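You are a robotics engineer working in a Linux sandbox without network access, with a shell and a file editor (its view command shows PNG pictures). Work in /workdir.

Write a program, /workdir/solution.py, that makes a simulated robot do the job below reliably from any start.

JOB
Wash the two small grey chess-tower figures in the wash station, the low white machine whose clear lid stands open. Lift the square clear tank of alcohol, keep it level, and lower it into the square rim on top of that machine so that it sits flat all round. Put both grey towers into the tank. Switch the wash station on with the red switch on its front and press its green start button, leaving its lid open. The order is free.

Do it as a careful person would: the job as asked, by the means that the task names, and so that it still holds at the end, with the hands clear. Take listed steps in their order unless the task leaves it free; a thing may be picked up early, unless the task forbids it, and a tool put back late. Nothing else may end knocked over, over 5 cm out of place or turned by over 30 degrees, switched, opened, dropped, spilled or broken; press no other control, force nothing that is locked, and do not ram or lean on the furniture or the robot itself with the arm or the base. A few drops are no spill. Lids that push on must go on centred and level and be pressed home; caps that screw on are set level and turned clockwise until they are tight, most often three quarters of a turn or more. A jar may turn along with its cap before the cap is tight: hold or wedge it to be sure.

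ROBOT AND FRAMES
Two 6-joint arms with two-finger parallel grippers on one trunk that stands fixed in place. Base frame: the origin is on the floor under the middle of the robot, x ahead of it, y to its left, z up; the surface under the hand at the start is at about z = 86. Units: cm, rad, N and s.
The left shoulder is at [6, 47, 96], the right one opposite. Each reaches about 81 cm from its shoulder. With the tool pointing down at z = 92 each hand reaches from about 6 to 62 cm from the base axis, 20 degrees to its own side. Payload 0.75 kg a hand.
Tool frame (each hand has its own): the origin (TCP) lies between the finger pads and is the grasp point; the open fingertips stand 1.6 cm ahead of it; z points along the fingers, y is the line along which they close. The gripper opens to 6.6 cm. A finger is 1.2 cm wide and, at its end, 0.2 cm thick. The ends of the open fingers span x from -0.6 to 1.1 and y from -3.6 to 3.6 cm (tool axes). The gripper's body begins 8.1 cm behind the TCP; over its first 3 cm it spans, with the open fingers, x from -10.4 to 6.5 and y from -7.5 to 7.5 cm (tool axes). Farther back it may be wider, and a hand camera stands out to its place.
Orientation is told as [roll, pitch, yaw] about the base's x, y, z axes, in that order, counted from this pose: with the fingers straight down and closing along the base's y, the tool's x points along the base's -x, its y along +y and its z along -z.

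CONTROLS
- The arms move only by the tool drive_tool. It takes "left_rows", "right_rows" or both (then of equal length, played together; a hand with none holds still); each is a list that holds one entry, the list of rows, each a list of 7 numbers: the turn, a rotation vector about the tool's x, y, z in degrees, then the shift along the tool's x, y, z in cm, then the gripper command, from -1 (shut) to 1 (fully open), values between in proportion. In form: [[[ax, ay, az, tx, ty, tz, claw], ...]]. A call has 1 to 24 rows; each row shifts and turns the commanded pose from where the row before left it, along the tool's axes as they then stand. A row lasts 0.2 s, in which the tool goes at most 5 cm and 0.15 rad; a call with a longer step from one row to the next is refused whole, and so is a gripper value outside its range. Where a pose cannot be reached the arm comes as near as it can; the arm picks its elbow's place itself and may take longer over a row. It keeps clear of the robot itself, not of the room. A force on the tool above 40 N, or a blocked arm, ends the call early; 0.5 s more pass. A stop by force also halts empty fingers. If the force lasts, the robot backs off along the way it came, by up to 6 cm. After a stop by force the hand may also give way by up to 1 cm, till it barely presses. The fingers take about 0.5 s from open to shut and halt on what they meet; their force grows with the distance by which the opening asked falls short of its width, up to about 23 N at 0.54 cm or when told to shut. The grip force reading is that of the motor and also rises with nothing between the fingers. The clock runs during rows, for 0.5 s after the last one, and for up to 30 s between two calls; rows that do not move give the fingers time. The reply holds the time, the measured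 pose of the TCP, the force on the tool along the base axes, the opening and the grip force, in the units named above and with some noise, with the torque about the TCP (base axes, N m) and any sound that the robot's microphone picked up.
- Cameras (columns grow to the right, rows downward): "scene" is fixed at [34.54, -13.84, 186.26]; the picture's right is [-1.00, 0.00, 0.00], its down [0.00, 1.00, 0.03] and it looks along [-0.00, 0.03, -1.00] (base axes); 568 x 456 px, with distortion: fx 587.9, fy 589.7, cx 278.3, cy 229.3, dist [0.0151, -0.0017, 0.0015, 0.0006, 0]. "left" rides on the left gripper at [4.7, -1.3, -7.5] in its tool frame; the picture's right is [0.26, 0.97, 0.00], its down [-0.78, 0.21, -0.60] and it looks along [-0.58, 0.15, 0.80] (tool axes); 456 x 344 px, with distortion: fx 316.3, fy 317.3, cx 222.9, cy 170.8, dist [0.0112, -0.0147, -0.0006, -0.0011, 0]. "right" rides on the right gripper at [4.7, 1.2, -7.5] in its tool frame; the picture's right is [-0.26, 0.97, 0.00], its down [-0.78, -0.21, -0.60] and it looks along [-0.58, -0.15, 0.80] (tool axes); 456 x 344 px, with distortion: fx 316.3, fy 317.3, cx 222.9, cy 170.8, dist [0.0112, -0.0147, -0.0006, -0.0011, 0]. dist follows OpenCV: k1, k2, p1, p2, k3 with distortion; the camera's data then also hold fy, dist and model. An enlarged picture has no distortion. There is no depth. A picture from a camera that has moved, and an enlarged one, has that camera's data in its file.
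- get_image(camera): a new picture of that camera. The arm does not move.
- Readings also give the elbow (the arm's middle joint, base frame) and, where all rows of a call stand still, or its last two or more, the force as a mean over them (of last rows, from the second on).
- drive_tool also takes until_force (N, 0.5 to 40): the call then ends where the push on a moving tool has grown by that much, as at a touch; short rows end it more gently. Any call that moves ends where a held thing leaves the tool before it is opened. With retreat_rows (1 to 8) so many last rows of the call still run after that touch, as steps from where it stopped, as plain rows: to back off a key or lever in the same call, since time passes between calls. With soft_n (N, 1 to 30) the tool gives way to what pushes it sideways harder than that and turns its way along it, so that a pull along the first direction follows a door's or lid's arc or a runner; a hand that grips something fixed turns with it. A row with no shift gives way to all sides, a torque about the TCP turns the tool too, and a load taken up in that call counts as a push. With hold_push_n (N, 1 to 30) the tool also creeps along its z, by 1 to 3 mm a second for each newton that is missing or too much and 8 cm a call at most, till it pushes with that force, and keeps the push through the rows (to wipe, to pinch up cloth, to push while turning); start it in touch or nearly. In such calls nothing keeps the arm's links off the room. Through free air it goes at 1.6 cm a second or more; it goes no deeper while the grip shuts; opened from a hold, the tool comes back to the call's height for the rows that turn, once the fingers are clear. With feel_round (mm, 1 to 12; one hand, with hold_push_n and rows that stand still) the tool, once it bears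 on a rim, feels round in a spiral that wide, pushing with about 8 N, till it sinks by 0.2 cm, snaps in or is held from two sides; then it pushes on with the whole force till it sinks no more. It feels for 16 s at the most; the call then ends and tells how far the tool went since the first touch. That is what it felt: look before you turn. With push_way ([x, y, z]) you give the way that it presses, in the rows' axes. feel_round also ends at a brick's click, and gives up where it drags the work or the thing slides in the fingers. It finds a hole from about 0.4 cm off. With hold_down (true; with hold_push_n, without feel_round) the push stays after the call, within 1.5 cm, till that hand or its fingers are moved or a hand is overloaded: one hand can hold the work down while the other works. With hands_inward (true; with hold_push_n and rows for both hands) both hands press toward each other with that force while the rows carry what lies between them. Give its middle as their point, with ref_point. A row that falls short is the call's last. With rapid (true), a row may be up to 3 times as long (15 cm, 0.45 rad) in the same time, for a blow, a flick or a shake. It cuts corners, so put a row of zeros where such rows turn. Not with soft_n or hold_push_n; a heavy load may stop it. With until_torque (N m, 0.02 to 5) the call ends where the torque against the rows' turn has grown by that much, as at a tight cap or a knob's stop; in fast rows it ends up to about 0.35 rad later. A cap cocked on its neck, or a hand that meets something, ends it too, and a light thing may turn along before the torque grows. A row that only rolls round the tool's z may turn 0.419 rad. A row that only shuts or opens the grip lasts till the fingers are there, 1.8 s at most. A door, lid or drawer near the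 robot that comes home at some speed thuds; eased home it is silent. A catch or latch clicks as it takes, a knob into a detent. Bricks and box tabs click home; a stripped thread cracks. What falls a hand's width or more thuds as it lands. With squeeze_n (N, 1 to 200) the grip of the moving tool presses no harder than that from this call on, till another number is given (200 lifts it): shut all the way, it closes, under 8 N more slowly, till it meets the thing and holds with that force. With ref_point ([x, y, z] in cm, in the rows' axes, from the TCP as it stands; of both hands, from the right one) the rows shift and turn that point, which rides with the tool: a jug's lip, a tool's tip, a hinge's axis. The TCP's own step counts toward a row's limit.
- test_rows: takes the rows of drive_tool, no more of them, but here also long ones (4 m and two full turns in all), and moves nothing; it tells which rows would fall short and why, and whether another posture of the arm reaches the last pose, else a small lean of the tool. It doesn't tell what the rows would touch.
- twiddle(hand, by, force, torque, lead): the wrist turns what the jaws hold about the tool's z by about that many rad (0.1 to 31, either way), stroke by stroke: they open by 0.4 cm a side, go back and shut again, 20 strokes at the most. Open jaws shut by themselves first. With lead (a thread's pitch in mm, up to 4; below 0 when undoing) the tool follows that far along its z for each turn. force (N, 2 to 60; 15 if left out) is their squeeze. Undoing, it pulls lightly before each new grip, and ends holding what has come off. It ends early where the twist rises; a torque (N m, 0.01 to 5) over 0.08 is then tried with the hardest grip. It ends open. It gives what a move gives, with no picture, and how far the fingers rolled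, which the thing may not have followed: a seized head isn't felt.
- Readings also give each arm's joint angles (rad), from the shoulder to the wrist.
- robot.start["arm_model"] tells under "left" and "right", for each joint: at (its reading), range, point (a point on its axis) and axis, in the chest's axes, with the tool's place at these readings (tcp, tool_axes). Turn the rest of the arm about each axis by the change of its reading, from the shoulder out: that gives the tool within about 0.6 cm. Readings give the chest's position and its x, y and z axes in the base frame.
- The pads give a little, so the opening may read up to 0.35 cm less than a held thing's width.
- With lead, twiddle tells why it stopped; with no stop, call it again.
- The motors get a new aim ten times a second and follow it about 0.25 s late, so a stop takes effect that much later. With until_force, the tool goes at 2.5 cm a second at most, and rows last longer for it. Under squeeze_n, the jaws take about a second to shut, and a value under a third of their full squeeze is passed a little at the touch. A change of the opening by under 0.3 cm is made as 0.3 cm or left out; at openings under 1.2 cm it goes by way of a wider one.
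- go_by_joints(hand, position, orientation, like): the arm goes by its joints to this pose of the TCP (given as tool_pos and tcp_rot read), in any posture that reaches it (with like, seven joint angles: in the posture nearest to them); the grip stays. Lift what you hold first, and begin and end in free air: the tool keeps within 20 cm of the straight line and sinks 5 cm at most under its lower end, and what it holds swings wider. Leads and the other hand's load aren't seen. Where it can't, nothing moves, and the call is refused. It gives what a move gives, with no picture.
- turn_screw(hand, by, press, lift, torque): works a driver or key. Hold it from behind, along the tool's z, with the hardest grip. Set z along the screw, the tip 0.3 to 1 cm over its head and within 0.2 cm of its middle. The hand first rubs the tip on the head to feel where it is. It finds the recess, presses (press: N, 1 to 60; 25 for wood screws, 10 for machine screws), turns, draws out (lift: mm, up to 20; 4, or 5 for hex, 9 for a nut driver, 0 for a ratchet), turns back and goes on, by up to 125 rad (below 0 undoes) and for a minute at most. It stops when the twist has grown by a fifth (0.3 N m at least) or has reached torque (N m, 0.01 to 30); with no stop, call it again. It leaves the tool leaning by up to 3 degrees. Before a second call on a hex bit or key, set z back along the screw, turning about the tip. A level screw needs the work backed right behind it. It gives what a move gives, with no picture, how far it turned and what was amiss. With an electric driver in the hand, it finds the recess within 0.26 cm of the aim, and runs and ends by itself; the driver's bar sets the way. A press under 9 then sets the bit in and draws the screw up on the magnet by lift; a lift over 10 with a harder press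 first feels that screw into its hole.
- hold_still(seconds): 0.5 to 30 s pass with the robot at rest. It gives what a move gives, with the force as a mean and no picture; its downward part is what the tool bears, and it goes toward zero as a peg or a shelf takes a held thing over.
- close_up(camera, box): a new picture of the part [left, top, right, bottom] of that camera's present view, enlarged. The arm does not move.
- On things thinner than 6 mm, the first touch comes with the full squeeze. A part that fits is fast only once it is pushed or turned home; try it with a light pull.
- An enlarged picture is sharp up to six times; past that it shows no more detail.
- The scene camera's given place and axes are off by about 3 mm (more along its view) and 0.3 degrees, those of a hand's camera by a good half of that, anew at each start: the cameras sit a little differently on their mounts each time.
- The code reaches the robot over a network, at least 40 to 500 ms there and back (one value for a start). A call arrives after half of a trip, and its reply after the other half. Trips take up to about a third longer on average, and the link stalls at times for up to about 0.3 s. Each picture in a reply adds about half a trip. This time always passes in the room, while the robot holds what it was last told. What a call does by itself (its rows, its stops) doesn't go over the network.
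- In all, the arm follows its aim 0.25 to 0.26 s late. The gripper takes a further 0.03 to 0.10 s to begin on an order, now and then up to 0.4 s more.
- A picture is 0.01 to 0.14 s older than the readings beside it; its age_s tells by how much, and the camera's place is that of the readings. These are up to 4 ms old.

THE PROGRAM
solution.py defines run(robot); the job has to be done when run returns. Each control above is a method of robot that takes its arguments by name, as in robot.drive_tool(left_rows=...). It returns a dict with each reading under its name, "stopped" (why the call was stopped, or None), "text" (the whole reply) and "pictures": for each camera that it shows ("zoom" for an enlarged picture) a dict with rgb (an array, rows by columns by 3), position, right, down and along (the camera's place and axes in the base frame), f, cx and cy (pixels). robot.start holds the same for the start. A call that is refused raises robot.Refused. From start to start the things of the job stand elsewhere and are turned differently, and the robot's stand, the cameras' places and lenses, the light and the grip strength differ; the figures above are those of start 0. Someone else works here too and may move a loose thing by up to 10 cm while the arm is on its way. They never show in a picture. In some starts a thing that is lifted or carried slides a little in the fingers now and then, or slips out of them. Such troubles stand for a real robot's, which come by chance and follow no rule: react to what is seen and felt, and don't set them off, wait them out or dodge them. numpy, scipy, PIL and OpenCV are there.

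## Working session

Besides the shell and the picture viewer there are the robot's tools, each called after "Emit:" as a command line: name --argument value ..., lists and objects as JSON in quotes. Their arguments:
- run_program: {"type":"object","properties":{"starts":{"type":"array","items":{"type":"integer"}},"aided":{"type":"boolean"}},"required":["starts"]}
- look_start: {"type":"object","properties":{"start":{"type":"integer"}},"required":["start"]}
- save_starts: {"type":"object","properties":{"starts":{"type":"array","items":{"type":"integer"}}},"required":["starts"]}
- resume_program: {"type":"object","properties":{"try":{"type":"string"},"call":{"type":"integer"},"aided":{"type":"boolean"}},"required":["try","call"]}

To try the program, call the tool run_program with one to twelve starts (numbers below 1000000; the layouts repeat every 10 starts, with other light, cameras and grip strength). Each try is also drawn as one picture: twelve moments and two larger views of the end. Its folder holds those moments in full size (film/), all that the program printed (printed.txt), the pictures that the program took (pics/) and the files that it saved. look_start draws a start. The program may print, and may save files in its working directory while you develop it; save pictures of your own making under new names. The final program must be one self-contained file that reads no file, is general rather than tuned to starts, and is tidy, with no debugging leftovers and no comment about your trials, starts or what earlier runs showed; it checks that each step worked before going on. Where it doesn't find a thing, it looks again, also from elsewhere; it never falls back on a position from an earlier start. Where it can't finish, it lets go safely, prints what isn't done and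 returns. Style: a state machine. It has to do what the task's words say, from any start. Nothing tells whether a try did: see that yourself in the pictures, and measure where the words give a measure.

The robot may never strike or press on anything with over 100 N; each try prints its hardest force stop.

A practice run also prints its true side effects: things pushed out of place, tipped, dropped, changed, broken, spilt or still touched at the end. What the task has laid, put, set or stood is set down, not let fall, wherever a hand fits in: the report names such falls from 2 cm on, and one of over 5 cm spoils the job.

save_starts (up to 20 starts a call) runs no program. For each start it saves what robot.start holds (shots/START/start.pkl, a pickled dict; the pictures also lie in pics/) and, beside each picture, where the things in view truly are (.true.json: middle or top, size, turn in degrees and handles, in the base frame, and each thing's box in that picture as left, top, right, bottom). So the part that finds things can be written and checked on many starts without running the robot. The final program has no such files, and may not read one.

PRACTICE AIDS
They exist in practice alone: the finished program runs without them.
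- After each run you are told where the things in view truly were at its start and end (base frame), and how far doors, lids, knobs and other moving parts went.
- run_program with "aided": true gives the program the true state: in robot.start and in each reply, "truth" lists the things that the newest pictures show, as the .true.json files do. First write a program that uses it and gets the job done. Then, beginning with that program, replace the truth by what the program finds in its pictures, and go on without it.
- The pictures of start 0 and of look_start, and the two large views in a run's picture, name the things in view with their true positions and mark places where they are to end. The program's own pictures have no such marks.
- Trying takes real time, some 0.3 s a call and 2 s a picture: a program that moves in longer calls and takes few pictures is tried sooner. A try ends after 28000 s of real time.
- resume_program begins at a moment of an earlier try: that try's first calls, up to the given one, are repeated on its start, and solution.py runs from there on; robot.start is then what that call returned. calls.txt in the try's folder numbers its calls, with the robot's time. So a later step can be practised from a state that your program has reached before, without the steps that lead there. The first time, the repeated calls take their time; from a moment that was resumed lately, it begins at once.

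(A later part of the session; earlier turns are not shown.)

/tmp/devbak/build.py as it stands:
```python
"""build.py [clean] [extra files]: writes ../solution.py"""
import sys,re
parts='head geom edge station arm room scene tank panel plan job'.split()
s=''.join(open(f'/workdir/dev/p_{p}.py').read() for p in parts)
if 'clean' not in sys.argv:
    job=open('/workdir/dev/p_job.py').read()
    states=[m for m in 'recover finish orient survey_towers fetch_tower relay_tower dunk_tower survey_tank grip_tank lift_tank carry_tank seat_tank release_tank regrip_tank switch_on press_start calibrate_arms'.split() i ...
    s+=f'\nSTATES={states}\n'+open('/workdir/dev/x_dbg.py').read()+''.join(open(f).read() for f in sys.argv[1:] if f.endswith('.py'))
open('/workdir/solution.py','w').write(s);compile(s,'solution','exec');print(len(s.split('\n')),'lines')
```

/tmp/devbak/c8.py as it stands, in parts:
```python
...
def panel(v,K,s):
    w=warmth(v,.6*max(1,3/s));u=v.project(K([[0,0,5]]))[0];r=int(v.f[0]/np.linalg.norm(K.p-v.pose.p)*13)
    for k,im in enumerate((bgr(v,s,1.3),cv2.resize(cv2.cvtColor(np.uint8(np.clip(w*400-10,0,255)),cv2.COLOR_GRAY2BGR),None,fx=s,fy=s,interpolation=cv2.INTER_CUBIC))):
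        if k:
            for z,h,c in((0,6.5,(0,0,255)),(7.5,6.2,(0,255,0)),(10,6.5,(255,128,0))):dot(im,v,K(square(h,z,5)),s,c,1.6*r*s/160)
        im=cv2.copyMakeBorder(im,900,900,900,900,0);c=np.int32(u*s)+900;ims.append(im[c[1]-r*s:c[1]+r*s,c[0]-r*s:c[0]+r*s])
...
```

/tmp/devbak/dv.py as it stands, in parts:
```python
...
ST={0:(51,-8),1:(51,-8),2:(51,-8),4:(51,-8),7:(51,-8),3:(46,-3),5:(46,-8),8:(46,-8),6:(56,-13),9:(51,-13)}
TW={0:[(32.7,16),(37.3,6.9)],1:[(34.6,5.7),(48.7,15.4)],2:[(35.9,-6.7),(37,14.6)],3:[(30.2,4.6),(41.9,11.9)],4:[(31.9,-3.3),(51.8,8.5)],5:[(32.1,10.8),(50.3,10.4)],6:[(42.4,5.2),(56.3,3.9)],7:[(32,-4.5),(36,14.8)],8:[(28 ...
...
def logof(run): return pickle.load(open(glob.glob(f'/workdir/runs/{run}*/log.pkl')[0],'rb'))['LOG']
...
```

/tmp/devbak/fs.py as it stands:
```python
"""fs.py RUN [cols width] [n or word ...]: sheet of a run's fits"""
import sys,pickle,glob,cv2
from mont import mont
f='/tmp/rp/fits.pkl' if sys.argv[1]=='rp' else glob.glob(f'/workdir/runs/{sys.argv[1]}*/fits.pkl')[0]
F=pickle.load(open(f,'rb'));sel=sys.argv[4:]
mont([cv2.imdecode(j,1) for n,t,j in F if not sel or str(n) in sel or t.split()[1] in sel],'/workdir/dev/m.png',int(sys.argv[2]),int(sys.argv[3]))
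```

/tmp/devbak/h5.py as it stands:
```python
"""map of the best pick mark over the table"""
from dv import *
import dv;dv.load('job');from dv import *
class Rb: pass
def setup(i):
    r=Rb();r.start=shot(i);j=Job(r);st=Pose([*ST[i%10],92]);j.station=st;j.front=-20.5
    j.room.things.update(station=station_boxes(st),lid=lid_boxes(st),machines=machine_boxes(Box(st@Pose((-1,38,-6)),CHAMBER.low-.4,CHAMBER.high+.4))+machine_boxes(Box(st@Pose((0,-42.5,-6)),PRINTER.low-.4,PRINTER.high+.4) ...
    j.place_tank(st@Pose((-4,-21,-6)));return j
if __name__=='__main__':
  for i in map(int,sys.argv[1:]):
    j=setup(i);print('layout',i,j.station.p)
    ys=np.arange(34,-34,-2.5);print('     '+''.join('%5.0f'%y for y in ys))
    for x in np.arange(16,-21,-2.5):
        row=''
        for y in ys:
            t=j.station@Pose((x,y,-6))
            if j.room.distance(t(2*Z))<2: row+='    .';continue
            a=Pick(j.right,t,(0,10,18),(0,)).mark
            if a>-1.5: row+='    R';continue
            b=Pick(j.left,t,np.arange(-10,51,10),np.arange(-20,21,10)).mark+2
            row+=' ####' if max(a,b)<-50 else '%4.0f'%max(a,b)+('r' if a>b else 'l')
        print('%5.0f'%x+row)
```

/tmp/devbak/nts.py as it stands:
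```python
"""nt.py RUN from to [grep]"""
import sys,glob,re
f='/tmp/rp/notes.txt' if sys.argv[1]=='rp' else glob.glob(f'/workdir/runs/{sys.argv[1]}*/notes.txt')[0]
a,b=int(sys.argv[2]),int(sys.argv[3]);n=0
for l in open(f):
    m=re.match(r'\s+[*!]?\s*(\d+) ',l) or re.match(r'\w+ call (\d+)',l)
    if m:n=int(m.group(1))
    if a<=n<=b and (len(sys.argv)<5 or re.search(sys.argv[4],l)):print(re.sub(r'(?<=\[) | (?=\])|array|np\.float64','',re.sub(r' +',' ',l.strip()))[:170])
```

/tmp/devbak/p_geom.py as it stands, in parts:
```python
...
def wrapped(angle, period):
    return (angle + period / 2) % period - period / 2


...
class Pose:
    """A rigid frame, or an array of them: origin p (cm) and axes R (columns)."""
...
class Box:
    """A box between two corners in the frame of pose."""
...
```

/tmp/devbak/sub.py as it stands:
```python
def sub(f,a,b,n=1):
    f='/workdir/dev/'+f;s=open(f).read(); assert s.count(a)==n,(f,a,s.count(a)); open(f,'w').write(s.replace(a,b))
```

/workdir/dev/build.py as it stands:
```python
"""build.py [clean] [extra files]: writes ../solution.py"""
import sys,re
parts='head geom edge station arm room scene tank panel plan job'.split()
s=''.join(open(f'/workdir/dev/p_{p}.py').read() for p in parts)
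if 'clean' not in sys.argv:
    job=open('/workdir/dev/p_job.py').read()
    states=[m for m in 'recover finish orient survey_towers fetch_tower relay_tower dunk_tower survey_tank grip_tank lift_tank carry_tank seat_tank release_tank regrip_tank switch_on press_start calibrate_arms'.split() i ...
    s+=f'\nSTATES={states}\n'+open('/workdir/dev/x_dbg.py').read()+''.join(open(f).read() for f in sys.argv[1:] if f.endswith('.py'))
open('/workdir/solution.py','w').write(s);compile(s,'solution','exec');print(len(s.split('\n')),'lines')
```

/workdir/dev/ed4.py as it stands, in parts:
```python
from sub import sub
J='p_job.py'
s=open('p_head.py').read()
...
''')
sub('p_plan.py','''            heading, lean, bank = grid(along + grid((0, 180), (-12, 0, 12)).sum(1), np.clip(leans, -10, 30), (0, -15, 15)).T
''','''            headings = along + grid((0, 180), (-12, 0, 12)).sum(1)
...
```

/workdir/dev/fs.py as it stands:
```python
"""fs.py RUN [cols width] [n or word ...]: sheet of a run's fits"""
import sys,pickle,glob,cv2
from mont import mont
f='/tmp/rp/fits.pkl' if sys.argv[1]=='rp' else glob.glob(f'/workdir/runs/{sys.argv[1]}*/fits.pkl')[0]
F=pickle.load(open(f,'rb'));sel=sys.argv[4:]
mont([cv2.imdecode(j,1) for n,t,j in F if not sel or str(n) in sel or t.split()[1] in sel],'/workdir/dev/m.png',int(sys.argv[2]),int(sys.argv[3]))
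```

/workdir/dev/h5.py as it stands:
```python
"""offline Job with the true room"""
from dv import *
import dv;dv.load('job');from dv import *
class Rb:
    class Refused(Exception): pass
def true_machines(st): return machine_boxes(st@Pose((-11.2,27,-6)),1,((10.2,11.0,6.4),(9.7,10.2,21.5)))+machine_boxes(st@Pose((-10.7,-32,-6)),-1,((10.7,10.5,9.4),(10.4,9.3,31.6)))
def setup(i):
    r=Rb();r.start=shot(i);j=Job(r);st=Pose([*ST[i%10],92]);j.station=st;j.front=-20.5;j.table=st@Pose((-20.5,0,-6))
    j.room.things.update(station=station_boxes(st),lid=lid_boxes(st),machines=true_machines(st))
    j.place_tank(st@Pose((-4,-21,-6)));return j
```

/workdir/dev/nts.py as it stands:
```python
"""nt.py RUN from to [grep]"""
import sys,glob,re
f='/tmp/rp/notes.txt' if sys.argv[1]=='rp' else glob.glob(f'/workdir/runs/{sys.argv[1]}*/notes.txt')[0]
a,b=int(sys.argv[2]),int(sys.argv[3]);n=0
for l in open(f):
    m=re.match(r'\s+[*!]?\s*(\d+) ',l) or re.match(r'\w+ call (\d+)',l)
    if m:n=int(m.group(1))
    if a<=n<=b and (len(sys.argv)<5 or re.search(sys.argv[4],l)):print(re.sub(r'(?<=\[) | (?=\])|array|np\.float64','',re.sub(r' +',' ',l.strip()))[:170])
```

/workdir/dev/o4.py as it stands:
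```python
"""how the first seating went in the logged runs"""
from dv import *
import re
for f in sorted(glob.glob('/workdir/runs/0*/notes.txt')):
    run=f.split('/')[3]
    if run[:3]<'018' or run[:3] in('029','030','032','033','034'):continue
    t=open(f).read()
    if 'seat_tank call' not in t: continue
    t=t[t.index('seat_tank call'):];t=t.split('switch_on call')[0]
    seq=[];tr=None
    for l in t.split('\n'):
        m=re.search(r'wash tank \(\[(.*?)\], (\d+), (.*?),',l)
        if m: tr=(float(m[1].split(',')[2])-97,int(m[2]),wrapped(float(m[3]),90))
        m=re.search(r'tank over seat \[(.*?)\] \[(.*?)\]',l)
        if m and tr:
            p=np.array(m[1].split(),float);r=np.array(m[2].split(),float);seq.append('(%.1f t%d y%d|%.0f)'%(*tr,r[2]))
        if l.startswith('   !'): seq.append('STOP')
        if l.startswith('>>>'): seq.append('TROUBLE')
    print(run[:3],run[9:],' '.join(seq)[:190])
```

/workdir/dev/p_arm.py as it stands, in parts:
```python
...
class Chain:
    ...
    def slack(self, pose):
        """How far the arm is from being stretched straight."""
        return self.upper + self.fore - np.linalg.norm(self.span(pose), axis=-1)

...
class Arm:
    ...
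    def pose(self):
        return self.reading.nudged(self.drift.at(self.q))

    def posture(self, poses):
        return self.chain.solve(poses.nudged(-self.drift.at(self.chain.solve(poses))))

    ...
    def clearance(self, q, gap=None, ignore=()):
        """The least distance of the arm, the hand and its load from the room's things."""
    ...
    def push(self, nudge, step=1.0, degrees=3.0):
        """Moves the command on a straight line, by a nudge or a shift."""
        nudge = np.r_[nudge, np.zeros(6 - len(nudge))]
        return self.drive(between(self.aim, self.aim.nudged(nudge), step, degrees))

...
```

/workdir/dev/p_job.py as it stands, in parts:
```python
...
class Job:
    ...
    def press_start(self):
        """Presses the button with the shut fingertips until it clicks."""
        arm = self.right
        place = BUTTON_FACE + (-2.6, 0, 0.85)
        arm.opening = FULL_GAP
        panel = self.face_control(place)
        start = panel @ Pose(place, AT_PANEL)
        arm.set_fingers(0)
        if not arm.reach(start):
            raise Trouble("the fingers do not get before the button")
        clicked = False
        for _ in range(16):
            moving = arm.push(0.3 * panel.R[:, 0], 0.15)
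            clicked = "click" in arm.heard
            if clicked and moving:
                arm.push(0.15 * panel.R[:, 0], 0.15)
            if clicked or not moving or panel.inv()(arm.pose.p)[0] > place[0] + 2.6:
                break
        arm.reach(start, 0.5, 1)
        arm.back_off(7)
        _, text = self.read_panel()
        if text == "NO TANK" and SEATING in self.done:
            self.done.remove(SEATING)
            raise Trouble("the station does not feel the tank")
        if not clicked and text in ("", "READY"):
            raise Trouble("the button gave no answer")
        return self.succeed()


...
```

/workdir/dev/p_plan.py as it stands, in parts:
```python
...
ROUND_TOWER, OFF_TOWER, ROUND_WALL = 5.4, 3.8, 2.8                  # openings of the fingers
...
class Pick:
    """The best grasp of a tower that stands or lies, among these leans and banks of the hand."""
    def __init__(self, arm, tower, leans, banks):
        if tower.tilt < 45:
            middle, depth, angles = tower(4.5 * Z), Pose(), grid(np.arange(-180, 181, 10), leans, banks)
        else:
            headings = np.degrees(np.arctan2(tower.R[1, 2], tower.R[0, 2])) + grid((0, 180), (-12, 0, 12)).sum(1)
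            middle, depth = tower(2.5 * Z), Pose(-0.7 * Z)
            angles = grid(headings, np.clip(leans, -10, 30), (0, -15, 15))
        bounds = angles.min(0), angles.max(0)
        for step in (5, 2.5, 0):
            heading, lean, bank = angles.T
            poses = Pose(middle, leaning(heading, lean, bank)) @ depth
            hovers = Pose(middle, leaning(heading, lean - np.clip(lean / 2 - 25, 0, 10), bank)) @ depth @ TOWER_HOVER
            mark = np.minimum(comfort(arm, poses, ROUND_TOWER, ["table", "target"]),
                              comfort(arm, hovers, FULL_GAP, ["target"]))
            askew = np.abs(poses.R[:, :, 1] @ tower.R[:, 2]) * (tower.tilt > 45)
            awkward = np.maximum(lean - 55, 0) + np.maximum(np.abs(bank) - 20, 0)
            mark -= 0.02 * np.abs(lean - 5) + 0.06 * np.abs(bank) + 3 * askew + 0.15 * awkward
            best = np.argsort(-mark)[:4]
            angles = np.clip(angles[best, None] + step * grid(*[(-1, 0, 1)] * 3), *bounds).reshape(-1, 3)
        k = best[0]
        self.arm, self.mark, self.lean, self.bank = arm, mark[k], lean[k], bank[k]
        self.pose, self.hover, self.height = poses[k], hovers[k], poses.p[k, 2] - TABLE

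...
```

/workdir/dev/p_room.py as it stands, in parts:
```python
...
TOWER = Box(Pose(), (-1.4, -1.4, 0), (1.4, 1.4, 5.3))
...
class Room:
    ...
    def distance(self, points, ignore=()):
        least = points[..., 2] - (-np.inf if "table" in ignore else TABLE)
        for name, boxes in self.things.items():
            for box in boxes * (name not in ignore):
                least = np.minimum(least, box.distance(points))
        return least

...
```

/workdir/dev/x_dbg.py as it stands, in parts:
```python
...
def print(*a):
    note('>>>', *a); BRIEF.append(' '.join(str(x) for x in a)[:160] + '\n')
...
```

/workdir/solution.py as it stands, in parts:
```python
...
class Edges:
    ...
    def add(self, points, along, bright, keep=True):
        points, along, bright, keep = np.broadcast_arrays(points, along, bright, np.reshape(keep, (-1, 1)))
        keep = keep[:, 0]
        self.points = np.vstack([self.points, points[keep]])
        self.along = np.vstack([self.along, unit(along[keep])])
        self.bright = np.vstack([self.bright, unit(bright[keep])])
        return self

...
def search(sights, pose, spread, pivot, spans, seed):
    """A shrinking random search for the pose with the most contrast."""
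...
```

```bash
cd /workdir/dev; python o4.py | tail -8; n=$(grep -B1 -m1 'not in the fingers' ../runs/037_start159/notes.txt | head -1 | awk '{print $1}'); python nts.py 037_start159 $((n-14)) $((n+14)) | grep -v fit_station | cut -c1-170; grep -A30 '^press_start' ../runs/037_start149/notes.txt | cut -c1-150
```

```text
037 100 (4.7 t4 y-1|3) (2.4 t4 y-2|1) (0.0 t0 y0|0) (0.0 t0 y0|0)
037 106 (4.0 t4 y2|2) (2.1 t4 y2|1) (0.0 t0 y0|1) (0.0 t0 y0|0)
037 116 (5.2 t4 y-1|-0) (2.9 t4 y-1|1) (0.1 t1 y0|1) (0.0 t0 y0|-0)
037 126 (5.4 t4 y-1|-1) (2.5 t4 y0|1) (0.0 t0 y0|0) (0.0 t0 y0|0)
037 136 (5.2 t4 y-1|-0) (2.7 t5 y-1|0) (0.1 t1 y0|1) (0.0 t0 y0|-0)
037 141 (4.6 t3 y0|1) (2.8 t6 y0|-0) (0.0 t0 y0|1) (0.0 t0 y0|0)
037 149 (5.0 t5 y0|3) (2.3 t4 y0|2) (0.0 t0 y0|0) (0.0 t0 y0|0)
037 159 (5.0 t5 y-1|4) (2.4 t4 y-2|2) (0.0 t0 y0|0) (0.0 t0 y0|-0)
60 fit_tank 1.00/120 at [47.17 -33.88 86.] moved [-0.46 1.02 -0.] [0. 0. -0.1]
in tank [([2.25, -0.75])]
spots [([44.44, 10.59]), ([59.14, -35.85]), ([63.07, -19.33])]
61 fit_tower 0.90/70 at [44.66 10.62 86.] moved [0.22 0.03 0.] [-0. -0. -0.]
62 fit_tower 0.20/70 at [59.45 -34.88 86.] moved [0.31 0.97 -0.] [0. -0. -0.]
63 fit_tower 0.00/44 at [63.05 -19.32 86.] moved [-0.02 0.01 -0.] [0. -0. -0.]
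fetch_tower call 63 t 114.3
pick right mark -149.3 lean 18.0 bank 0.0 heading 60
pick left mark -9.0 lean 32.5 bank -40.0 heading 107
65 l travel at [42.02 6.56 92.36] lag [0.1 0.1 -1.] F [-9.8, 18.3, 1.9] gap 6.58 slack 4 clear 2.2
67 l reach True at [41.95 6.32 93.52] miss [-0.06 0.13 -0.16] lag [0.2 0.1 -1.6] F [12.6, -26.7, -1.0] gap 6.58 slack 4 clear 3.3
68 fit_tower 0.89/70 at [45.07 9.83 86.09] moved [0.41 -0.79 0.09] [1.9 -1. 0.]
70 l reach True at [42.24 5.56 93.38] miss [0. -0.01 0.06] lag [0.1 0.1 -0.9] F [-11.3, 25.8, -1.3] gap 6.58 slack 3 clear 3.0
71 fit_tower 0.93/70 at [45.06 9.82 86.11] moved [0.05 0.11 0.01] [1.6 -0.8 -0.]
73 l reach True at [45.04 9.82 90.47] miss [-0.03 -0.09 0.13] lag [0.1 0.1 -1.6] F [10.5, -21.5, -3.2] gap 5.37 slack 6 clear -0.6
74 l set_fingers at [45.07 9.82 90.75] lag [0.1 0.1 -1.3] F [6.4, -12.2, -4.3] gap 0.0 slack 6 clear -0.9
>>> fetch_tower: the tower is not in the fingers
recover call 74 t 145.0
75 l set_fingers at [45.07 9.82 90.76] lag [0.1 0.1 -1.3] F [1.1, -0.9, 1.3] gap 5.39 slack 6 clear 0.1
76 l push True at [45.12 9.78 96.42] lag [0.1 0.1 -1.7] F [-1.0, 1.6, -7.8] gap 5.39 slack 4 clear 0.6
77 l push True at [41.59 6.72 100.96] lag [0.1 -0. -1.] F [-11.4, 25.7, -6.1] gap 5.39 slack 2 clear 6.3
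79 l travel at [20.08 35.97 112.] lag [0.1 -0. 0.] F [4.2, -4.9, 9.0] gap 6.61 slack 22 clear 17.7
survey_towers call 79 t 157.5
* 80 sticky tower figure ([44.8, 12.3, 88.6], 0, 0, None)
81 fit_tank 1.00/120 at [47.16 -33.88 86.] moved [-0.47 1.02 -0.] [0. 0. -0.1]
in tank [([2.25, -0.75])]
spots [([44.43, 12.09]), ([59.14, -35.85]), ([63.07, -18.83])]
82 fit_tower 0.98/48 at [44.71 12.52 86.] moved [0.28 0.43 0.] [-0. 0. -0.]
83 fit_tower 0.17/70 at [59.45 -34.89 86.] moved [0.31 0.95 -0.] [0. -0. -0.]
84 fit_tower 0.17/24 at [61.51 -18.74 86.] moved [-1.55 0.09 -0.] [-0. -0. 0.]
fetch_tower call 84 t 157.5
pick right mark -157.2 lean 18.0 bank 0.0 heading 60
pick left mark -16.9 lean 27.5 bank -37.5 heading 108
86 l travel at [42.3 8.62 92.79] lag [0.1 0.1 -1.] F [-11.0, 19.8, -0.1] gap 6.61 slack 5 clear 2.9
88 l reach True at [42.21 8.46 93.87] miss [0.01 0.01 -0.12] lag [0.1 0.1 -1.6] F [1.6, -0.4, -7.5] gap 6.61 slack 5 clear 3.2
press_start call 155 t 308.5
    156 r travel  at [ 32.25 -21.31  94.53]  lag [ 0.  -0.  -0.1] F [4.5, 12.8, -0.3] gap 6.58 slack 28 clear 6.5
    156 r reach True at [ 32.25 -21.31  94.53] miss [-0.16  0.23  0.13] lag [ 0.  -0.  -0.1] F [4.5, 12.8, -0.3] gap 6.58 slack 28 clear 6.5
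    157 fit_panel 1.00/74 at [ 51.74 -13.05  92.27] moved [0.33 0.03 0.27] [-0.1 -0.4  0. ]
    158 r set_fingers  at [ 32.25 -21.41  94.47]  lag [ 0.  -0.1 -0.1] F [3.1, 12.0, -2.6] gap 0.0 slack 29 clear 6.4
    160 r reach True at [ 37.81 -21.03  90.18] miss [-0.12  0.   -0.03] lag [-0.  -0.2 -0.3] F [-7.3, -11.0, 1.1] gap 0.0 slack 28 clear -0.2
    161 r push True at [ 38.03 -21.03  90.24]  lag [-0.1 -0.2 -0.2] F [-8.1, -9.3, -0.1] gap 0.0 slack 27 clear -0.4
    162 r push True at [ 38.32 -21.05  90.25]  lag [-0.1 -0.3 -0.2] F [-7.8, -9.7, 0.3] gap 0.0 slack 27 clear -0.6
    163 r push True at [ 38.62 -20.99  90.18]  lag [-0.1 -0.2 -0.3] F [-8.5, -9.2, 1.3] gap 0.0 slack 27 clear -0.7
    164 r push True at [ 38.97 -21.03  90.22]  lag [-0.1 -0.3 -0.3] F [-7.6, -9.7, 1.1] gap 0.0 slack 27 clear -0.5
   ! 165 press_start 322.9 None ['heard: click']
    165 r push True at [ 39.13 -20.91  90.21]  lag [-0.2 -0.1 -0.3] F [-10.6, -8.8, 1.0] gap 0.0 slack 27 clear -0.4
    166 r push True at [ 39.17 -20.91  90.22]  lag [-0.3 -0.1 -0.3] F [-11.2, -9.5, 1.6] gap 0.0 slack 27 clear -0.3
    167 r reach True at [ 38.12 -21.04  90.2 ] miss [-0.42  0.02 -0.05] lag [ 0.1 -0.2 -0.2] F [9.6, 10.4, -5.0] gap 0.0 slack 27 clear -0.5
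    168 r push True at [ 33.18 -20.89  95.24]  lag [-0.  -0.2 -0.3] F [1.1, -0.6, -8.7] gap 0.0 slack 27 clear 6.2
    169 r travel  at [ 28.16 -13.89  98.93]  lag [ 0.  -0.3 -0.3] F [-1.5, -9.8, -1.7] gap 6.61 slack 23 clear 10.9
    170 fit_panel 1.00/143 at [ 51.45 -13.05  92.1 ] moved [0.04 0.04 0.1 ] [ 0.2 -0.6  0.4]
    drift right [ 0.75 -1.64 -0.63] [ 0.   6.6 -2.9]
    slid 1.3000000000000078
    text CLOSE LID
finish call 170 t 328.4
    171 r travel  at [ 19.79 -36.39 111.76]  lag [-0.1 -0.2  0. ] F [0.1, 2.2, -8.3] gap 6.61 slack 23 clear 17.2
>>> The job is done.
```

```bash
cd /workdir/dev; python - <<'E'
from dv import *
L=logof('037_start159')
for e in L:
    if 64<=e['n']<=100 and e['call']=='drive_tool':
        l=e['last'];T={t['name']:t for t in e['r'].get('truth',[])}
        print(e['n'],e['tag'][:6],len((e['kw'].get('left_rows') or e['kw'].get('right_rows'))[0]),l['left_tool_pos'],l['left_finger_gap'],[(T[k]['centre'],T[k].get('tilt')) for k in T if 'sticky' in k])
E
python nts.py 037_start159 86 104 | grep -v fit_station | cut -c1-150; python fs.py 037_start159 3 456 68 71 89 92
```

```text
64 fetch_ 24 [39.37, 6.33, 95.08] 6.58 [([44.7, 10.4, 88.6], 0)]
65 fetch_ 2 [41.83, 6.55, 92.55] 6.58 [([44.7, 10.4, 88.6], 0)]
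66 fetch_ 2 [41.78, 6.54, 92.81] 6.58 [([44.7, 10.4, 88.6], 0)]
67 fetch_ 1 [41.76, 6.32, 93.7] 6.58 [([44.7, 10.4, 88.6], 0)]
69 fetch_ 1 [41.96, 5.61, 94.32] 6.58 [([44.7, 10.4, 88.6], 0)]
70 fetch_ 1 [42.04, 5.56, 93.56] 6.58 [([44.7, 10.4, 88.6], 0)]
72 fetch_ 6 [44.72, 9.6, 90.24] 5.37 [([44.7, 10.4, 88.6], 0)]
73 fetch_ 1 [44.87, 9.8, 90.66] 5.37 [([44.9, 10.4, 88.6], 0)]
74 fetch_ 3 [44.9, 9.8, 90.94] 0.0 [([44.9, 12.0, 88.6], 0)]
75 recove 3 [44.9, 9.8, 90.95] 5.39 [([44.8, 12.3, 88.6], 0)]
76 recove 6 [44.93, 9.76, 96.6] 5.39 [([44.8, 12.3, 88.6], 0)]
77 recove 4 [41.37, 6.72, 101.12] 5.39 [([44.8, 12.3, 88.6], 0)]
78 recove 24 [22.42, 31.79, 113.06] 6.61 [([44.8, 12.3, 88.6], 0)]
79 recove 2 [19.97, 36.08, 111.98] 6.61 [([44.8, 12.3, 88.6], 0)]
85 fetch_ 24 [38.32, 8.19, 96.52] 6.61 [([44.8, 12.3, 88.6], 0)]
86 fetch_ 3 [42.13, 8.63, 92.97] 6.61 [([44.8, 12.3, 88.6], 0)]
87 fetch_ 1 [42.12, 8.45, 93.18] 6.61 [([44.8, 12.3, 88.6], 0)]
88 fetch_ 1 [42.04, 8.47, 94.04] 6.61 [([44.8, 12.3, 88.6], 0)]
90 fetch_ 2 [42.45, 7.57, 94.73] 6.61 [([44.8, 12.3, 88.6], 0)]
91 fetch_ 1 [42.43, 7.53, 94.31] 6.61 [([44.8, 12.3, 88.6], 0)]
93 fetch_ 6 [44.91, 11.49, 90.22] 5.39 [([44.8, 12.3, 88.6], 0)]
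94 fetch_ 1 [44.97, 11.64, 90.74] 5.39 [([44.8, 12.3, 88.6], 0)]
95 fetch_ 3 [44.95, 11.58, 91.7] 2.81 [([45.9, 12.4, 89.1], 15)]
96 fetch_ 6 [44.94, 11.51, 96.67] 2.81 [([45.9, 12.3, 94.1], 14)]
97 relay_ 24 [32.65, 1.11, 98.46] 2.81 [([32.8, 0.0, 96.0], 17)]
98 relay_ 2 [33.15, 1.05, 93.52] 2.78 [([33.4, -0.1, 91.1], 13)]
99 relay_ 1 [32.88, 1.11, 93.46] 2.81 [([33.1, 0.0, 91.1], 14)]
100 relay_ 1 [33.24, 0.96, 94.47] 2.81 [([33.5, -0.2, 92.1], 14)]
86 l travel at [42.3 8.62 92.79] lag [0.1 0.1 -1.] F [-11.0, 19.8, -0.1] gap 6.61 slack 5 clear 2.9
88 l reach True at [42.21 8.46 93.87] miss [0.01 0.01 -0.12] lag [0.1 0.1 -1.6] F [1.6, -0.4, -7.5] gap 6.61 slack 5 clear 3.2
89 fit_tower 0.93/70 at [45.15 11.65 86.21] moved [0.44 -0.86 0.21] [1.4 -0.8 -0.]
91 l reach True at [42.61 7.52 94.14] miss [-0. -0. -0.19] lag [0.1 0.2 -0.8] F [-7.0, 14.9, 1.3] gap 6.61 slack 4 clear 3.1
92 fit_tower 0.90/70 at [45.16 11.68 86.21] moved [0.06 0.11 0.01] [1.6 -0.6 0.]
94 l reach True at [45.13 11.64 90.56] miss [-0.01 -0.06 0.15] lag [0.1 0.1 -1.6] F [9.6, -16.0, -4.8] gap 5.39 slack 7 clear -0.5
95 l set_fingers at [45.11 11.58 91.53] lag [0.1 0.1 -0.6] F [-2.2, 3.1, -2.8] gap 2.81 slack 7 clear -1.1
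96 l push True at [45.12 11.51 96.51] lag [0.1 0. -1.7] F [-1.5, 1.6, -7.8] gap 2.81 slack 6 clear -0.3
relay_tower call 96 t 191.6
98 l travel at [33.59 1.13 93.69] lag [0.1 0.1 -0.8] F [2.3, -2.2, 4.6] gap 2.78 slack 17 clear 1.9
100 l reach True at [33.68 1.04 94.64] miss [-0.2 -0. -0.14] lag [0.2 0.2 -1.6] F [2.1, -0.8, -6.8] gap 2.81 slack 17 clear 1.9
103 l reach True at [33.59 0.86 91.44] miss [-0.11 0.18 -0.94] lag [0.5 -0.2 1.4] F [-8.3, 11.6, 15.4] gap 2.78 slack 18 clear 0.1
104 l set_fingers at [33.35 1.1 89.52] lag [0.3 0. -0.5] F [-1.6, 2.0, 2.5] gap 5.39 slack 18 clear -1.8
```

View /workdir/dev/m.png

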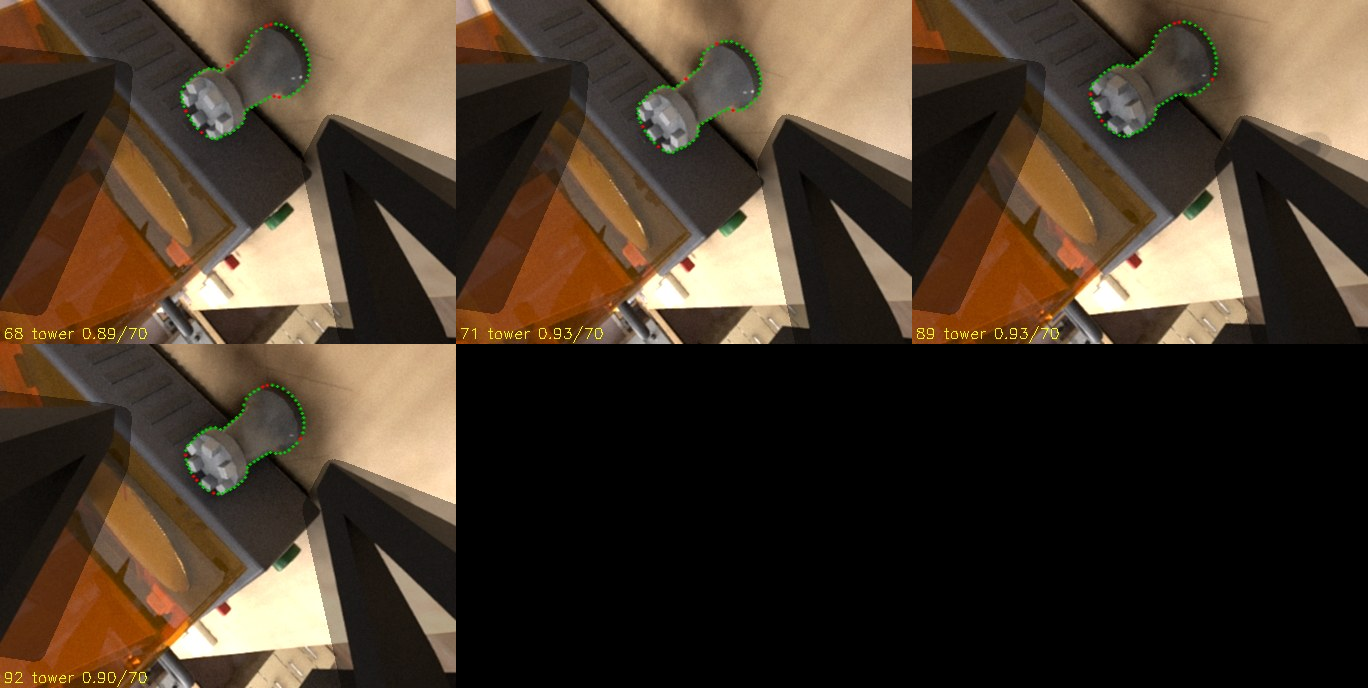

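```bash
cd /workdir/dev; for d in ../runs/03[1567]_start*; do echo -n "$(basename $d): "; grep -h "pick left" $d/notes.txt | sed 's/ *pick left mark//; s/lean//; s/bank//; s/heading//' | tr '\n' '|'; echo; done; cat m4.py | head -40; grep -h "machine\|drift" ../runs/037_start159/notes.txt ../runs/037_start149/notes.txt
```

```text
031_start31:  -6.9  45.0  -7.5  65| -0.9  25.0  0.0  -8|
031_start35:  -0.0  5.0  0.0  110| -0.6  27.5  0.0  10| -5.4  52.5  -20.0  37|
031_start38:  -0.0  5.0  0.0  -17| -7.3  50.0  -20.0  35| -2.8  52.5  -2.5  23|
031_start39:  -3.8  25.0  20.0  -64| -6.6  47.5  -22.5  83|
035_start101:  -8.6  47.5  -12.5  76| -0.5  20.0  0.0  -5|
035_start106:  -0.2  12.5  0.0  -25| -3.2  52.5  -17.5  29|
035_start123:  -0.0  5.0  0.0  -15| -0.0  5.0  0.0  -72|
035_start130:  -0.0  5.0  0.0  -72| -0.0  5.0  0.0  -28|
035_start148:  -0.0  5.0  0.0  -15| -2.9  52.5  -2.5  23|
035_start149:  -3.4  25.0  20.0  -64| -7.1  47.5  -20.0  80|
036_start100:  -0.0  5.0  0.0  -75| -0.0  5.0  0.0  -25|
036_start104:  -1.2  25.0  0.0  -10|
036_start106:  -0.2  12.5  0.0  -28| -3.2  52.5  -17.5  29|
036_start112:  -0.3  12.5  0.0  0|
036_start113:  -0.0  5.0  0.0  -12| -0.0  5.0  0.0  -72|
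036_start127:  -0.1  7.5  0.0  0|
036_start128:  -0.0  5.0  0.0  -20| -2.5  55.0  -7.5  31|
036_start15:  -0.0  5.0  0.0  110| -0.0  5.0  0.0  -67| -0.6  25.0  0.0  10|
037_start100:  -0.0  5.0  0.0  -72| -0.0  5.0  0.0  -25|
037_start106:  -0.2  12.5  0.0  -28| -3.2  52.5  -17.5  29|
037_start116:  -0.2  10.0  0.0  -25| -3.0  50.0  -12.5  17|
037_start126:  -0.2  10.0  0.0  -30| -1.5  20.0  15.0  -78| -3.0  50.0  -12.5  17|
037_start136:  -0.2  10.0  0.0  -30| -2.9  50.0  -15.0  22|
037_start141:  -8.0  45.0  -7.5  65|
037_start149:  -3.4  25.0  20.0  -64| -7.1  47.5  -20.0  80|
037_start159:  -3.6  40.0  -2.5  -10| -9.0  32.5  -40.0  107| -16.9  27.5  -37.5  108|
"""offline: picks, routes and plans for the normal tower places"""
from h5 import *
for i in range(10):
    j=setup(i);L,R=j.left,j.right
    for k,t in enumerate(TW[i]):
        T=Pose([*t,86]);O=Pose([*TW[i][1-k],86])
        j.room.things.update(target=[Box(T,TOWER.low,TOWER.high)],towers=[Box(O,TOWER.low,TOWER.high)])
        t0=time.time();p=Pick(R,T,(0,10,18),(0,));s='%d %s R %.1f lean %.0f h %.0f'%(i,t,p.mark,p.lean,wrapped(p.pose.yaw-180,360))
        if p.mark<-1.5:
            q=Pick(L,T,np.arange(-10,71,10),np.arange(-40,41,10));s+=' | L %.1f lean %.0f bank %.0f h %.0f'%(q.mark,q.lean,q.bank,wrapped(q.pose.yaw-180,360))
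            if q.mark+2>p.mark:p=q
        s+=' cpu %.1f'%(time.time()-t0)
        a=p.arm;a.aim=PARKED[a.side];a.q=a.chain.solve(a.aim)
        try:
            q=a.route(p.hover);s+=' route %.1f'%a.clearance(q).min()
            a.load=p.pose.inv()(T(TOWER.corners()));j.room.things['target']=[]
            g=plan_dunk(p,j.tank) if a is R else plan_relay(p,R,j.table)
            a.aim=p.pose.shifted(6*Z);a.opening=0;a.gap=2.5
            q=a.route(g.shifted((10 if a is R else 4)*Z));s+=' -> %s route %.1f'%(g.p,a.clearance(q).min())
        except Trouble as e: s+=' TROUBLE %s'%e
        a.load=NOTHING;a.opening=a.gap=6.6
        print(s)
    g,seat=plan_wall_grip(R,j.tank,j.station);print('   wall',g.p,g.R[:,2],seat.yaw)
    drift left [ 0.17 -0.05  0.1 ] [-1.5  0.4  1.7]
    machine (array([19.56, 37.74]), np.float64(21.7))
    drift right [-0.01  0.13  0.77] [5.5 2.9 1.1]
    machine (array([ 21.45, -42.75]), np.float64(31.8))
    drift right [ 0.21 -1.47 -0.36] [ 0.4  6.6 -2.3]
    drift right [ 0.35 -1.51 -0.31] [ 0.1  6.9 -2.7]
    drift right [ 0.37 -1.49 -0.27] [-0.1  7.1 -2.9]
    drift left [ 0.45 -0.28  0.18] [-1.3  0.6  1.8]
    machine (array([20.18, 37.93]), np.float64(21.7))
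    drift right [ 0.24 -0.01  0.49] [5.7 2.8 1. ]
    machine (array([ 21.81, -42.67]), np.float64(31.8))
    drift right [ 0.62 -1.62 -0.76] [ 0.4  6.1 -2.5]
    drift right [ 0.73 -1.64 -0.67] [ 0.1  6.5 -2.8]
    drift right [ 0.75 -1.64 -0.63] [ 0.   6.6 -2.9]
```

```bash
cd /workdir/dev; export OMP_NUM_THREADS=1; cat > o6.py <<'E'
"""would the right arm do better with a large lean?"""
from h5 import *
for i in range(10):
    j=setup(i);L,R=j.left,j.right
    for k,t in enumerate(TW[i]):
        T=Pose([*t,86]);O=Pose([*TW[i][1-k],86])
        j.room.things.update(target=[Box(T,TOWER.low,TOWER.high)],towers=[Box(O,TOWER.low,TOWER.high)])
        p=Pick(R,T,(0,10,18),(0,));s='%d %s R %.1f'%(i,t,p.mark)
        if p.mark<-1.5:
            for a in (L,R):
                q=Pick(a,T,np.arange(-10,71,10),np.arange(-40,41,10));s+=' | %s %.1f lean %.0f bank %.0f h %.0f slack %.0f clear %.1f'%(a.side[0],q.mark,q.lean,q.bank,wrapped(q.pose.yaw-180,360),a.chain.slack(q.pose),a.clearance(a.posture(q.pose),ROUND_TOWER,['table','target']))
        print(s)
E
python o6.py; cat k1.py
```

```text
0 (32.7, 16) R -143.1 | l -0.0 lean 5 bank 0 h -22 slack 19 clear 2.4 | r -1.3 lean 52 bank 0 h 48 slack 6 clear 2.3
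0 (37.3, 6.9) R -5.1 | l -0.0 lean 5 bank 0 h -52 slack 9 clear 4.7 | r -1.2 lean 48 bank 0 h 12 slack 7 clear 2.0
1 (34.6, 5.7) R -1.0
1 (48.7, 15.4) R -181.8 | l -7.1 lean 45 bank -8 h 65 slack 6 clear 0.6 | r -17.9 lean 68 bank -30 h 100 slack 3 clear 0.5
2 (35.9, -6.7) R -0.2
2 (37, 14.6) R -145.3 | l -0.3 lean 12 bank 0 h 2 slack 16 clear 2.0 | r -1.4 lean 52 bank 0 h 45 slack 6 clear 2.9
3 (30.2, 4.6) R -1.2
3 (41.9, 11.9) R -145.4 | l -0.0 lean 5 bank 0 h -72 slack 10 clear 2.2 | r -13.9 lean 38 bank -5 h 56 slack 3 clear 0.1
4 (31.9, -3.3) R -0.0
4 (51.8, 8.5) R -159.7 | l -1.1 lean 25 bank 0 h -10 slack 6 clear 1.7 | r -21.7 lean 62 bank 0 h 18 slack 3 clear -0.6
5 (32.1, 10.8) R -126.2 | l -0.0 lean 5 bank 0 h 110 slack 12 clear 3.3 | r -0.6 lean 32 bank 0 h 65 slack 7 clear 2.7
5 (50.3, 10.4) R -162.6 | l -0.6 lean 28 bank 0 h 12 slack 7 clear 2.1 | r -16.8 lean 55 bank 2 h 26 slack 3 clear -0.2
6 (42.4, 5.2) R -126.7 | l -0.2 lean 10 bank 0 h -28 slack 6 clear 2.1 | r -0.6 lean 35 bank 0 h 48 slack 7 clear 2.2
6 (56.3, 3.9) R -157.7 | l -2.9 lean 42 bank -2 h -5 slack 5 clear 1.7 | r -15.6 lean 58 bank -8 h 32 slack 3 clear -0.0
7 (32, -4.5) R -0.0
7 (36, 14.8) R -144.2 | l -0.1 lean 8 bank 0 h 0 slack 16 clear 2.1 | r -1.3 lean 52 bank 0 h 82 slack 6 clear 2.8
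8 (28.2, 15) R -134.0 | l -0.0 lean 5 bank 0 h -17 slack 20 clear 2.5 | r -0.7 lean 40 bank 0 h 70 slack 7 clear 4.6
8 (56.3, 11.5) R -192.8 | l -2.4 lean 55 bank -8 h 31 slack 8 clear 1.7 | r -132.3 lean 60 bank -20 h 93 slack 1 clear -1.7
9 (44.7, 10.4) R -146.5 | l -6.8 lean 48 bank -20 h 80 slack 6 clear 0.8 | r -3.7 lean 45 bank -15 h 95 slack 5 clear 1.4
9 (51.5, 2.5) R -138.6 | l -3.7 lean 25 bank 20 h -64 slack 5 clear 1.4 | r -9.5 lean 22 bank -25 h 85 slack 3 clear 1.0
"""best true clearance of a pick, over where towers can be moved to (within 10 cm of where they start)"""
from h5 import *
def best(j,t,arm,leans,banks,hs=10,short=0):
    h,l,b=grid(np.arange(-180,180,hs),leans,banks).T
    P=Pose(t(4.5*Z),leaning(h,l,b))@Pose(-short*Z);q=arm.posture(P);H=P@TOWER_HOVER
    sl=np.minimum(arm.chain.slack(P),arm.chain.slack(H));lw=np.minimum(arm.chain.leeway(q),arm.chain.leeway(arm.posture(H)))
    ok=(sl>2.5)&(lw>.05)
    if not ok.any(): return -9
    return np.minimum(arm.clearance(q[ok],ROUND_TOWER),arm.clearance(arm.posture(H[ok]),FULL_GAP)).max()
if __name__=='__main__':
  for i in map(int,sys.argv[1:]):
    j=setup(i);print('layout',i,j.station.p,(np.array(TW[i])-ST[i]).ravel())
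    ys=np.arange(26,12,-2);print('   '+''.join('%5.0f'%y for y in ys)+'   fine, short')
    starts=np.array(TW[i])-ST[i]
    for x in np.arange(21,-9,-2):
        row=['','']
        for y in ys:
            t=j.station@Pose((x,y,-6))
            if j.room.distance(t(np.outer([.5,3,5],Z)),["table"]).min()<2.4 or np.linalg.norm(starts-(x,y),axis=1).min()>10: row=[r+'    .' for r in row];continue
            row[0]+='%5.1f'%best(j,t,j.left,np.arange(0,71,10),np.arange(-30,31,10))
            row[1]+='%5.1f'%best(j,t,j.left,np.arange(20,76,5),np.arange(-30,31,10),5,.8) if x>3 else '     '
        if row[0].strip(' .'):print('%3.0f'%x+row[0]+' |'+row[1],flush=True)
```

```bash
cd /workdir/dev; export OMP_NUM_THREADS=1; python - <<'E'
from sub import sub
sub('p_plan.py','awkward = np.maximum(lean - 55, 0) + np.maximum(np.abs(bank) - 20, 0)','awkward = np.maximum(lean - 55, 0) + 2.5 * np.maximum(np.abs(bank) - 22, 0)')
sub('p_job.py','arm.push(0.15 * panel.R[:, 0], 0.15)','arm.push(0.3 * panel.R[:, 0], 0.15)')
E
cat j6.py | head -30; cat > o7.py <<'E'
"""moved towers: does the right arm with a large lean add anything?"""
from h5 import *
from multiprocessing import Pool
def job(n):
    rng=np.random.default_rng(n);i=n%10;j=setup(i);L,R=j.left,j.right;k=rng.integers(2);O=Pose([*TW[i][1-k],86])
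    j.room.things.update(towers=[Box(O,TOWER.low,TOWER.high)])
    while 1:
        a=rng.uniform(0,6.283);t=np.array(TW[i][k])+rng.uniform(5,10)*np.array([np.cos(a),np.sin(a)]);T=Pose([*t,86])
        if j.room.distance(T(np.outer([.5,3,5],Z)),["table"]).min()>2.6 and t[0]>ST[i][0]-18.5: break
    j.room.things.update(target=[Box(T,TOWER.low,TOWER.high)])
    p=Pick(R,T,(0,10,18),(0,))
    if p.mark>-1.5: return i,*(t-ST[i]),p.mark,0,0,0,0
    l,r=[Pick(a,T,np.arange(-10,71,10),np.arange(-40,41,10)) for a in (L,R)]
    return i,*(t-ST[i]),p.mark,l.mark,r.mark,l.bank,l.lean
with Pool(2) as P:A=np.array(P.map(job,range(200)))
old=np.maximum(A[:,3],A[:,4]);new=np.maximum(old,A[:,5])
for th in(-3,-6,-10,-20,-50):print(th,(old<th).mean(),(new<th).mean())
print(A[old<-8].round(1))
E
time python o7.py
```

```text
"""natural moves of towers/tank: changes of truth on the table with no grip in between"""
from dv import *
tot=0;hit=set()
for f in sorted(glob.glob('/workdir/runs/0*/log.pkl')):
    run=f.split('/')[-2]
    if int(run[:3])<int(sys.argv[1]): continue
    try: D=pickle.load(open(f,'rb'))
    except Exception: continue
    known={};tot+=1;s=np.array(ST[int(run.split('start')[1].split('_')[0])%10])
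    for l in [dict(r=D['start'],n=0,tag='',last=D['start'])]+D['LOG']:
        for side in('left','right'):
            if l['last'][side+'_finger_gap']<3.5:
                for k in list(known):
                    if np.linalg.norm(known[k][:2]-l['last'][side+'_tool_pos'][:2])<9: known.pop(k)
        if min(l['last']['left_finger_gap'],l['last']['right_finger_gap'])<3.5: continue
        for t in l['r'].get('truth',[]):
            if 'tower' in t['name'] or t['name']=='wash tank':
                c=np.array(t['centre']);k=known.setdefault(t['name'],c)
                if np.linalg.norm(c-k)>.5:
                    if np.linalg.norm(c-k)>2.5 and k[2]<91.1: print(run,l['n'],l['tag'],t['name'][:6],k[:2]-s,'->',c[:2]-s,'by %.1f'%np.linalg.norm(c-k));hit.add(run)
                    known[t['name']]=c
print(len(hit),tot)
-3 0.215 0.215
-6 0.12 0.12
-10 0.055 0.055
-20 0.01 0.01
-50 0.01 0.01
[[   5.     3.1   23.5 -184.3   -8.1  -26.    -7.5   45. ]
 [   8.    16.9   19.  -226.   -15.8 -145.4  -15.    70. ]
 [   6.     0.8   22.2 -183.2   -9.1  -19.6   12.5   52.5]
 [   8.    16.9   13.7 -195.7  -19.6 -133.2  -12.5   70. ]
 [   4.     0.4   23.5 -194.    -8.6 -132.3  -15.    50. ]
 [   6.     5.9   19.9 -196.8   -9.9 -133.   -20.    65. ]
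 [   8.    14.8   15.2 -192.6  -11.7 -132.2  -17.5   62.5]
 [   5.    13.1   15.4 -184.6   -8.5 -129.1  -17.5   52.5]
 [   6.     8.7   16.1 -193.2   -9.5 -132.4  -22.5   62.5]
 [   8.    16.8   15.6 -205.9  -15.4 -136.4  -17.5   70. ]
 [   6.     4.    24.1 -209.7 -123.9 -138.8    7.5   60. ]
 [   8.    14.5   23.6 -242.6  -13.3 -152.4    5.    67.5]
 [   9.     8.5   14.1 -159.5  -13.6 -125.1    0.    60. ]
 [   4.     6.3   14.3 -171.2   -8.4 -126.    22.5   25. ]
 [   8.    18.9   16.  -220.6 -124.3 -143.3    2.5   55. ]
 [   6.     4.3   22.3 -200.8  -13.2 -134.7   -2.5   65. ]
 [   9.     3.    24.  -180.3  -17.3 -125.1  -12.5   52.5]
 [   8.    15.1   20.9 -227.9  -11.3 -146.2  -15.    70. ]]
real	7m1.580s
user	12m24.880s
sys	0m23.221s
```

```bash
cd /workdir/dev; python build.py clean; cd ..; awk 'length>120' solution.py | head; python -m pyflakes solution.py 2>&1 | head; python - <<'E'
import ast,re,collections
s=open('/workdir/solution.py').read();t=ast.parse(s)
names=set()
for n in ast.walk(t):
    if isinstance(n,(ast.FunctionDef,ast.ClassDef)): names.add(n.name)
for n in t.body:
    if isinstance(n,ast.Assign):
        for x in ast.walk(n.targets[0]):
            if isinstance(x,ast.Name): names.add(x.id)
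for n in ast.walk(t):
    if isinstance(n,ast.Attribute) and isinstance(n.ctx,ast.Store): names.add(n.attr)
c=collections.Counter(re.findall(r'\w+',s))
print('once:',[n for n in names if c[n]<2])
loads={n.attr for n in ast.walk(t) if isinstance(n,ast.Attribute) and isinstance(n.ctx,ast.Load)}
print('never read:',{n.attr for n in ast.walk(t) if isinstance(n,ast.Attribute) and isinstance(n.ctx,ast.Store)}-loads)
print([l for l in s.split('\n') if re.search(r'truth|pickle|open\(|trial |start \d|debug|print',l)])
E
cat dev/p_panel.py
```

```text
1851 lines
python3.13: No module named pyflakes
once: ['__call__', '__getitem__', '__matmul__']
never read: {'sights'}
['    The curing chamber shows its amber lid at a height at which the printer\'s front is still black."""', '                print(f"{state.__name__}: {trouble}")', '                print(f"finish: {trouble}")', '        print("Not done: " + "; ".join(undone) + "." if undone else "The job is done.")']


# ---------------------------------------------------------------- the station's controls

PANEL_BOTTOM = -4.4
SWITCH_OFF, SWITCH_TRAVEL = np.array([-11.6, 8.4, -2.9]), 1.4
BUTTON_FACE, BUTTON_RADIUS = np.array([-11.5, -7.9, -2.9]), 1.0
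DISPLAY = Box(Pose(), (-PANEL_FRONT, -5.5, -4.2), (-PANEL_FRONT, 4.2, -1.5))
RED, GREEN = 0, 1


def panel_edges(eye):
    """Where the dark front panel meets the white body."""
    edges = Edges().line(-X * PANEL_FRONT + Z * PANEL_TOP, Y * (PANEL_HALF - 0.4), Z, 40)
    for side in (Y, -Y):
        edges.line(-X * PANEL_FRONT + side * PANEL_HALF + Z * (PANEL_TOP - 1.4), 1.1 * Z, side, 10)
    return edges


def faint_front_edges(eye):
    """The panel's foot, and the far edge of the rim's top."""
    edges = Edges().line(-X * PANEL_FRONT + Z * PANEL_BOTTOM, Y * (PANEL_HALF - 0.4), -Z, 40)
    return edges.line(-X * RIM_IN + Z * RIM_HEIGHT, Y * (RIM_IN - 0.5), -Z, 30)


def button_outline(eye):
    cap = np.vstack([ring(BUTTON_RADIUS, 0), ring(BUTTON_RADIUS, 0.7)])
    return outline([Pose(BUTTON_FACE, about(Y, 90))(cap)], eye, 30)


def tint(view, channel):
    """How much one colour channel outweighs the others."""
    soft = np.log(blurred(view.rgb, 0.8) + 12)
    return soft[..., channel] - np.delete(soft, channel, 2).max(2)


def fit_panel(view, guess, spread, pivot):
    light = np.log(blurred(view.rgb.mean(2), 0.7) + 12)
    green = -tint(view, GREEN)
    rough = [Sight(view, light, panel_edges, 1.0), Sight(view, green, button_outline, 0.8)]
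    fine = [Sight(view, light, panel_edges, 0.1), Sight(view, light, faint_front_edges, 0.03),
            Sight(view, green, button_outline, 0.04)]
    return best_fit(rough, fine, guess, spread, pivot, (14, 8, 4, 2.5), (6, 4, 3, 3), 0.85)


def on_front(view, station, image, x, ys, zs):
    """The (y, z) of those points of an upright plane at the station's front at which image is set."""
    points = grid((x,), np.arange(*ys, 0.05), np.arange(*zs, 0.05))
    return points[view.sample(np.float32(image) * view.free, view.project(station(points))) > 0.5, 1:]


def switch_slid(view, station):
    """How far the red switch stands from OFF, or None where it is not seen."""
    red = on_front(view, station, tint(view, RED) > 0.55, SWITCH_OFF[0], (5, 10.5), (-4.2, -1.5))
    return SWITCH_OFF[1] - np.median(red[:, 0]) if len(red) > 150 else None


def message(view, station):
    """What the display says, told by where its words part. Empty where it is dark."""
    r, _, b = blurred(view.rgb, 0.8).transpose(2, 0, 1)
    lit = on_front(view, station, (b > 80) & (b > r + 15), *DISPLAY.low[:1], *zip(DISPLAY.low[1:], DISPLAY.high[1:]))
    if len(lit) < 200:
        return ""
    columns, counts = np.unique(-lit[:, 0], return_counts=True)
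    columns = columns[counts > 1]
    k = np.diff(columns).argmax()
    if columns[k + 1] - columns[k] < 0.3:
        return "READY"
    return "NO TANK" if 2 * columns[k] < columns[0] + columns[-1] else "CLOSE LID"
```

```bash
cd /workdir/dev; cat build.py; python - <<'E'
s=open('build.py').read()
print('clean' in s)
E
```

```text
"""build.py [clean] [extra files]: writes ../solution.py"""
import sys,re
parts='head geom edge station arm room scene tank panel plan job'.split()
s=''.join(open(f'/workdir/dev/p_{p}.py').read() for p in parts)
if 'clean' not in sys.argv:
    job=open('/workdir/dev/p_job.py').read()
    states=[m for m in 'recover finish orient survey_towers fetch_tower relay_tower dunk_tower survey_tank grip_tank lift_tank carry_tank seat_tank release_tank regrip_tank switch_on press_start calibrate_arms'.split() if f'def {m}(' in job]
    s+=f'\nSTATES={states}\n'+open('/workdir/dev/x_dbg.py').read()+''.join(open(f).read() for f in sys.argv[1:] if f.endswith('.py'))
open('/workdir/solution.py','w').write(s);compile(s,'solution','exec');print(len(s.split('\n')),'lines')
True
```

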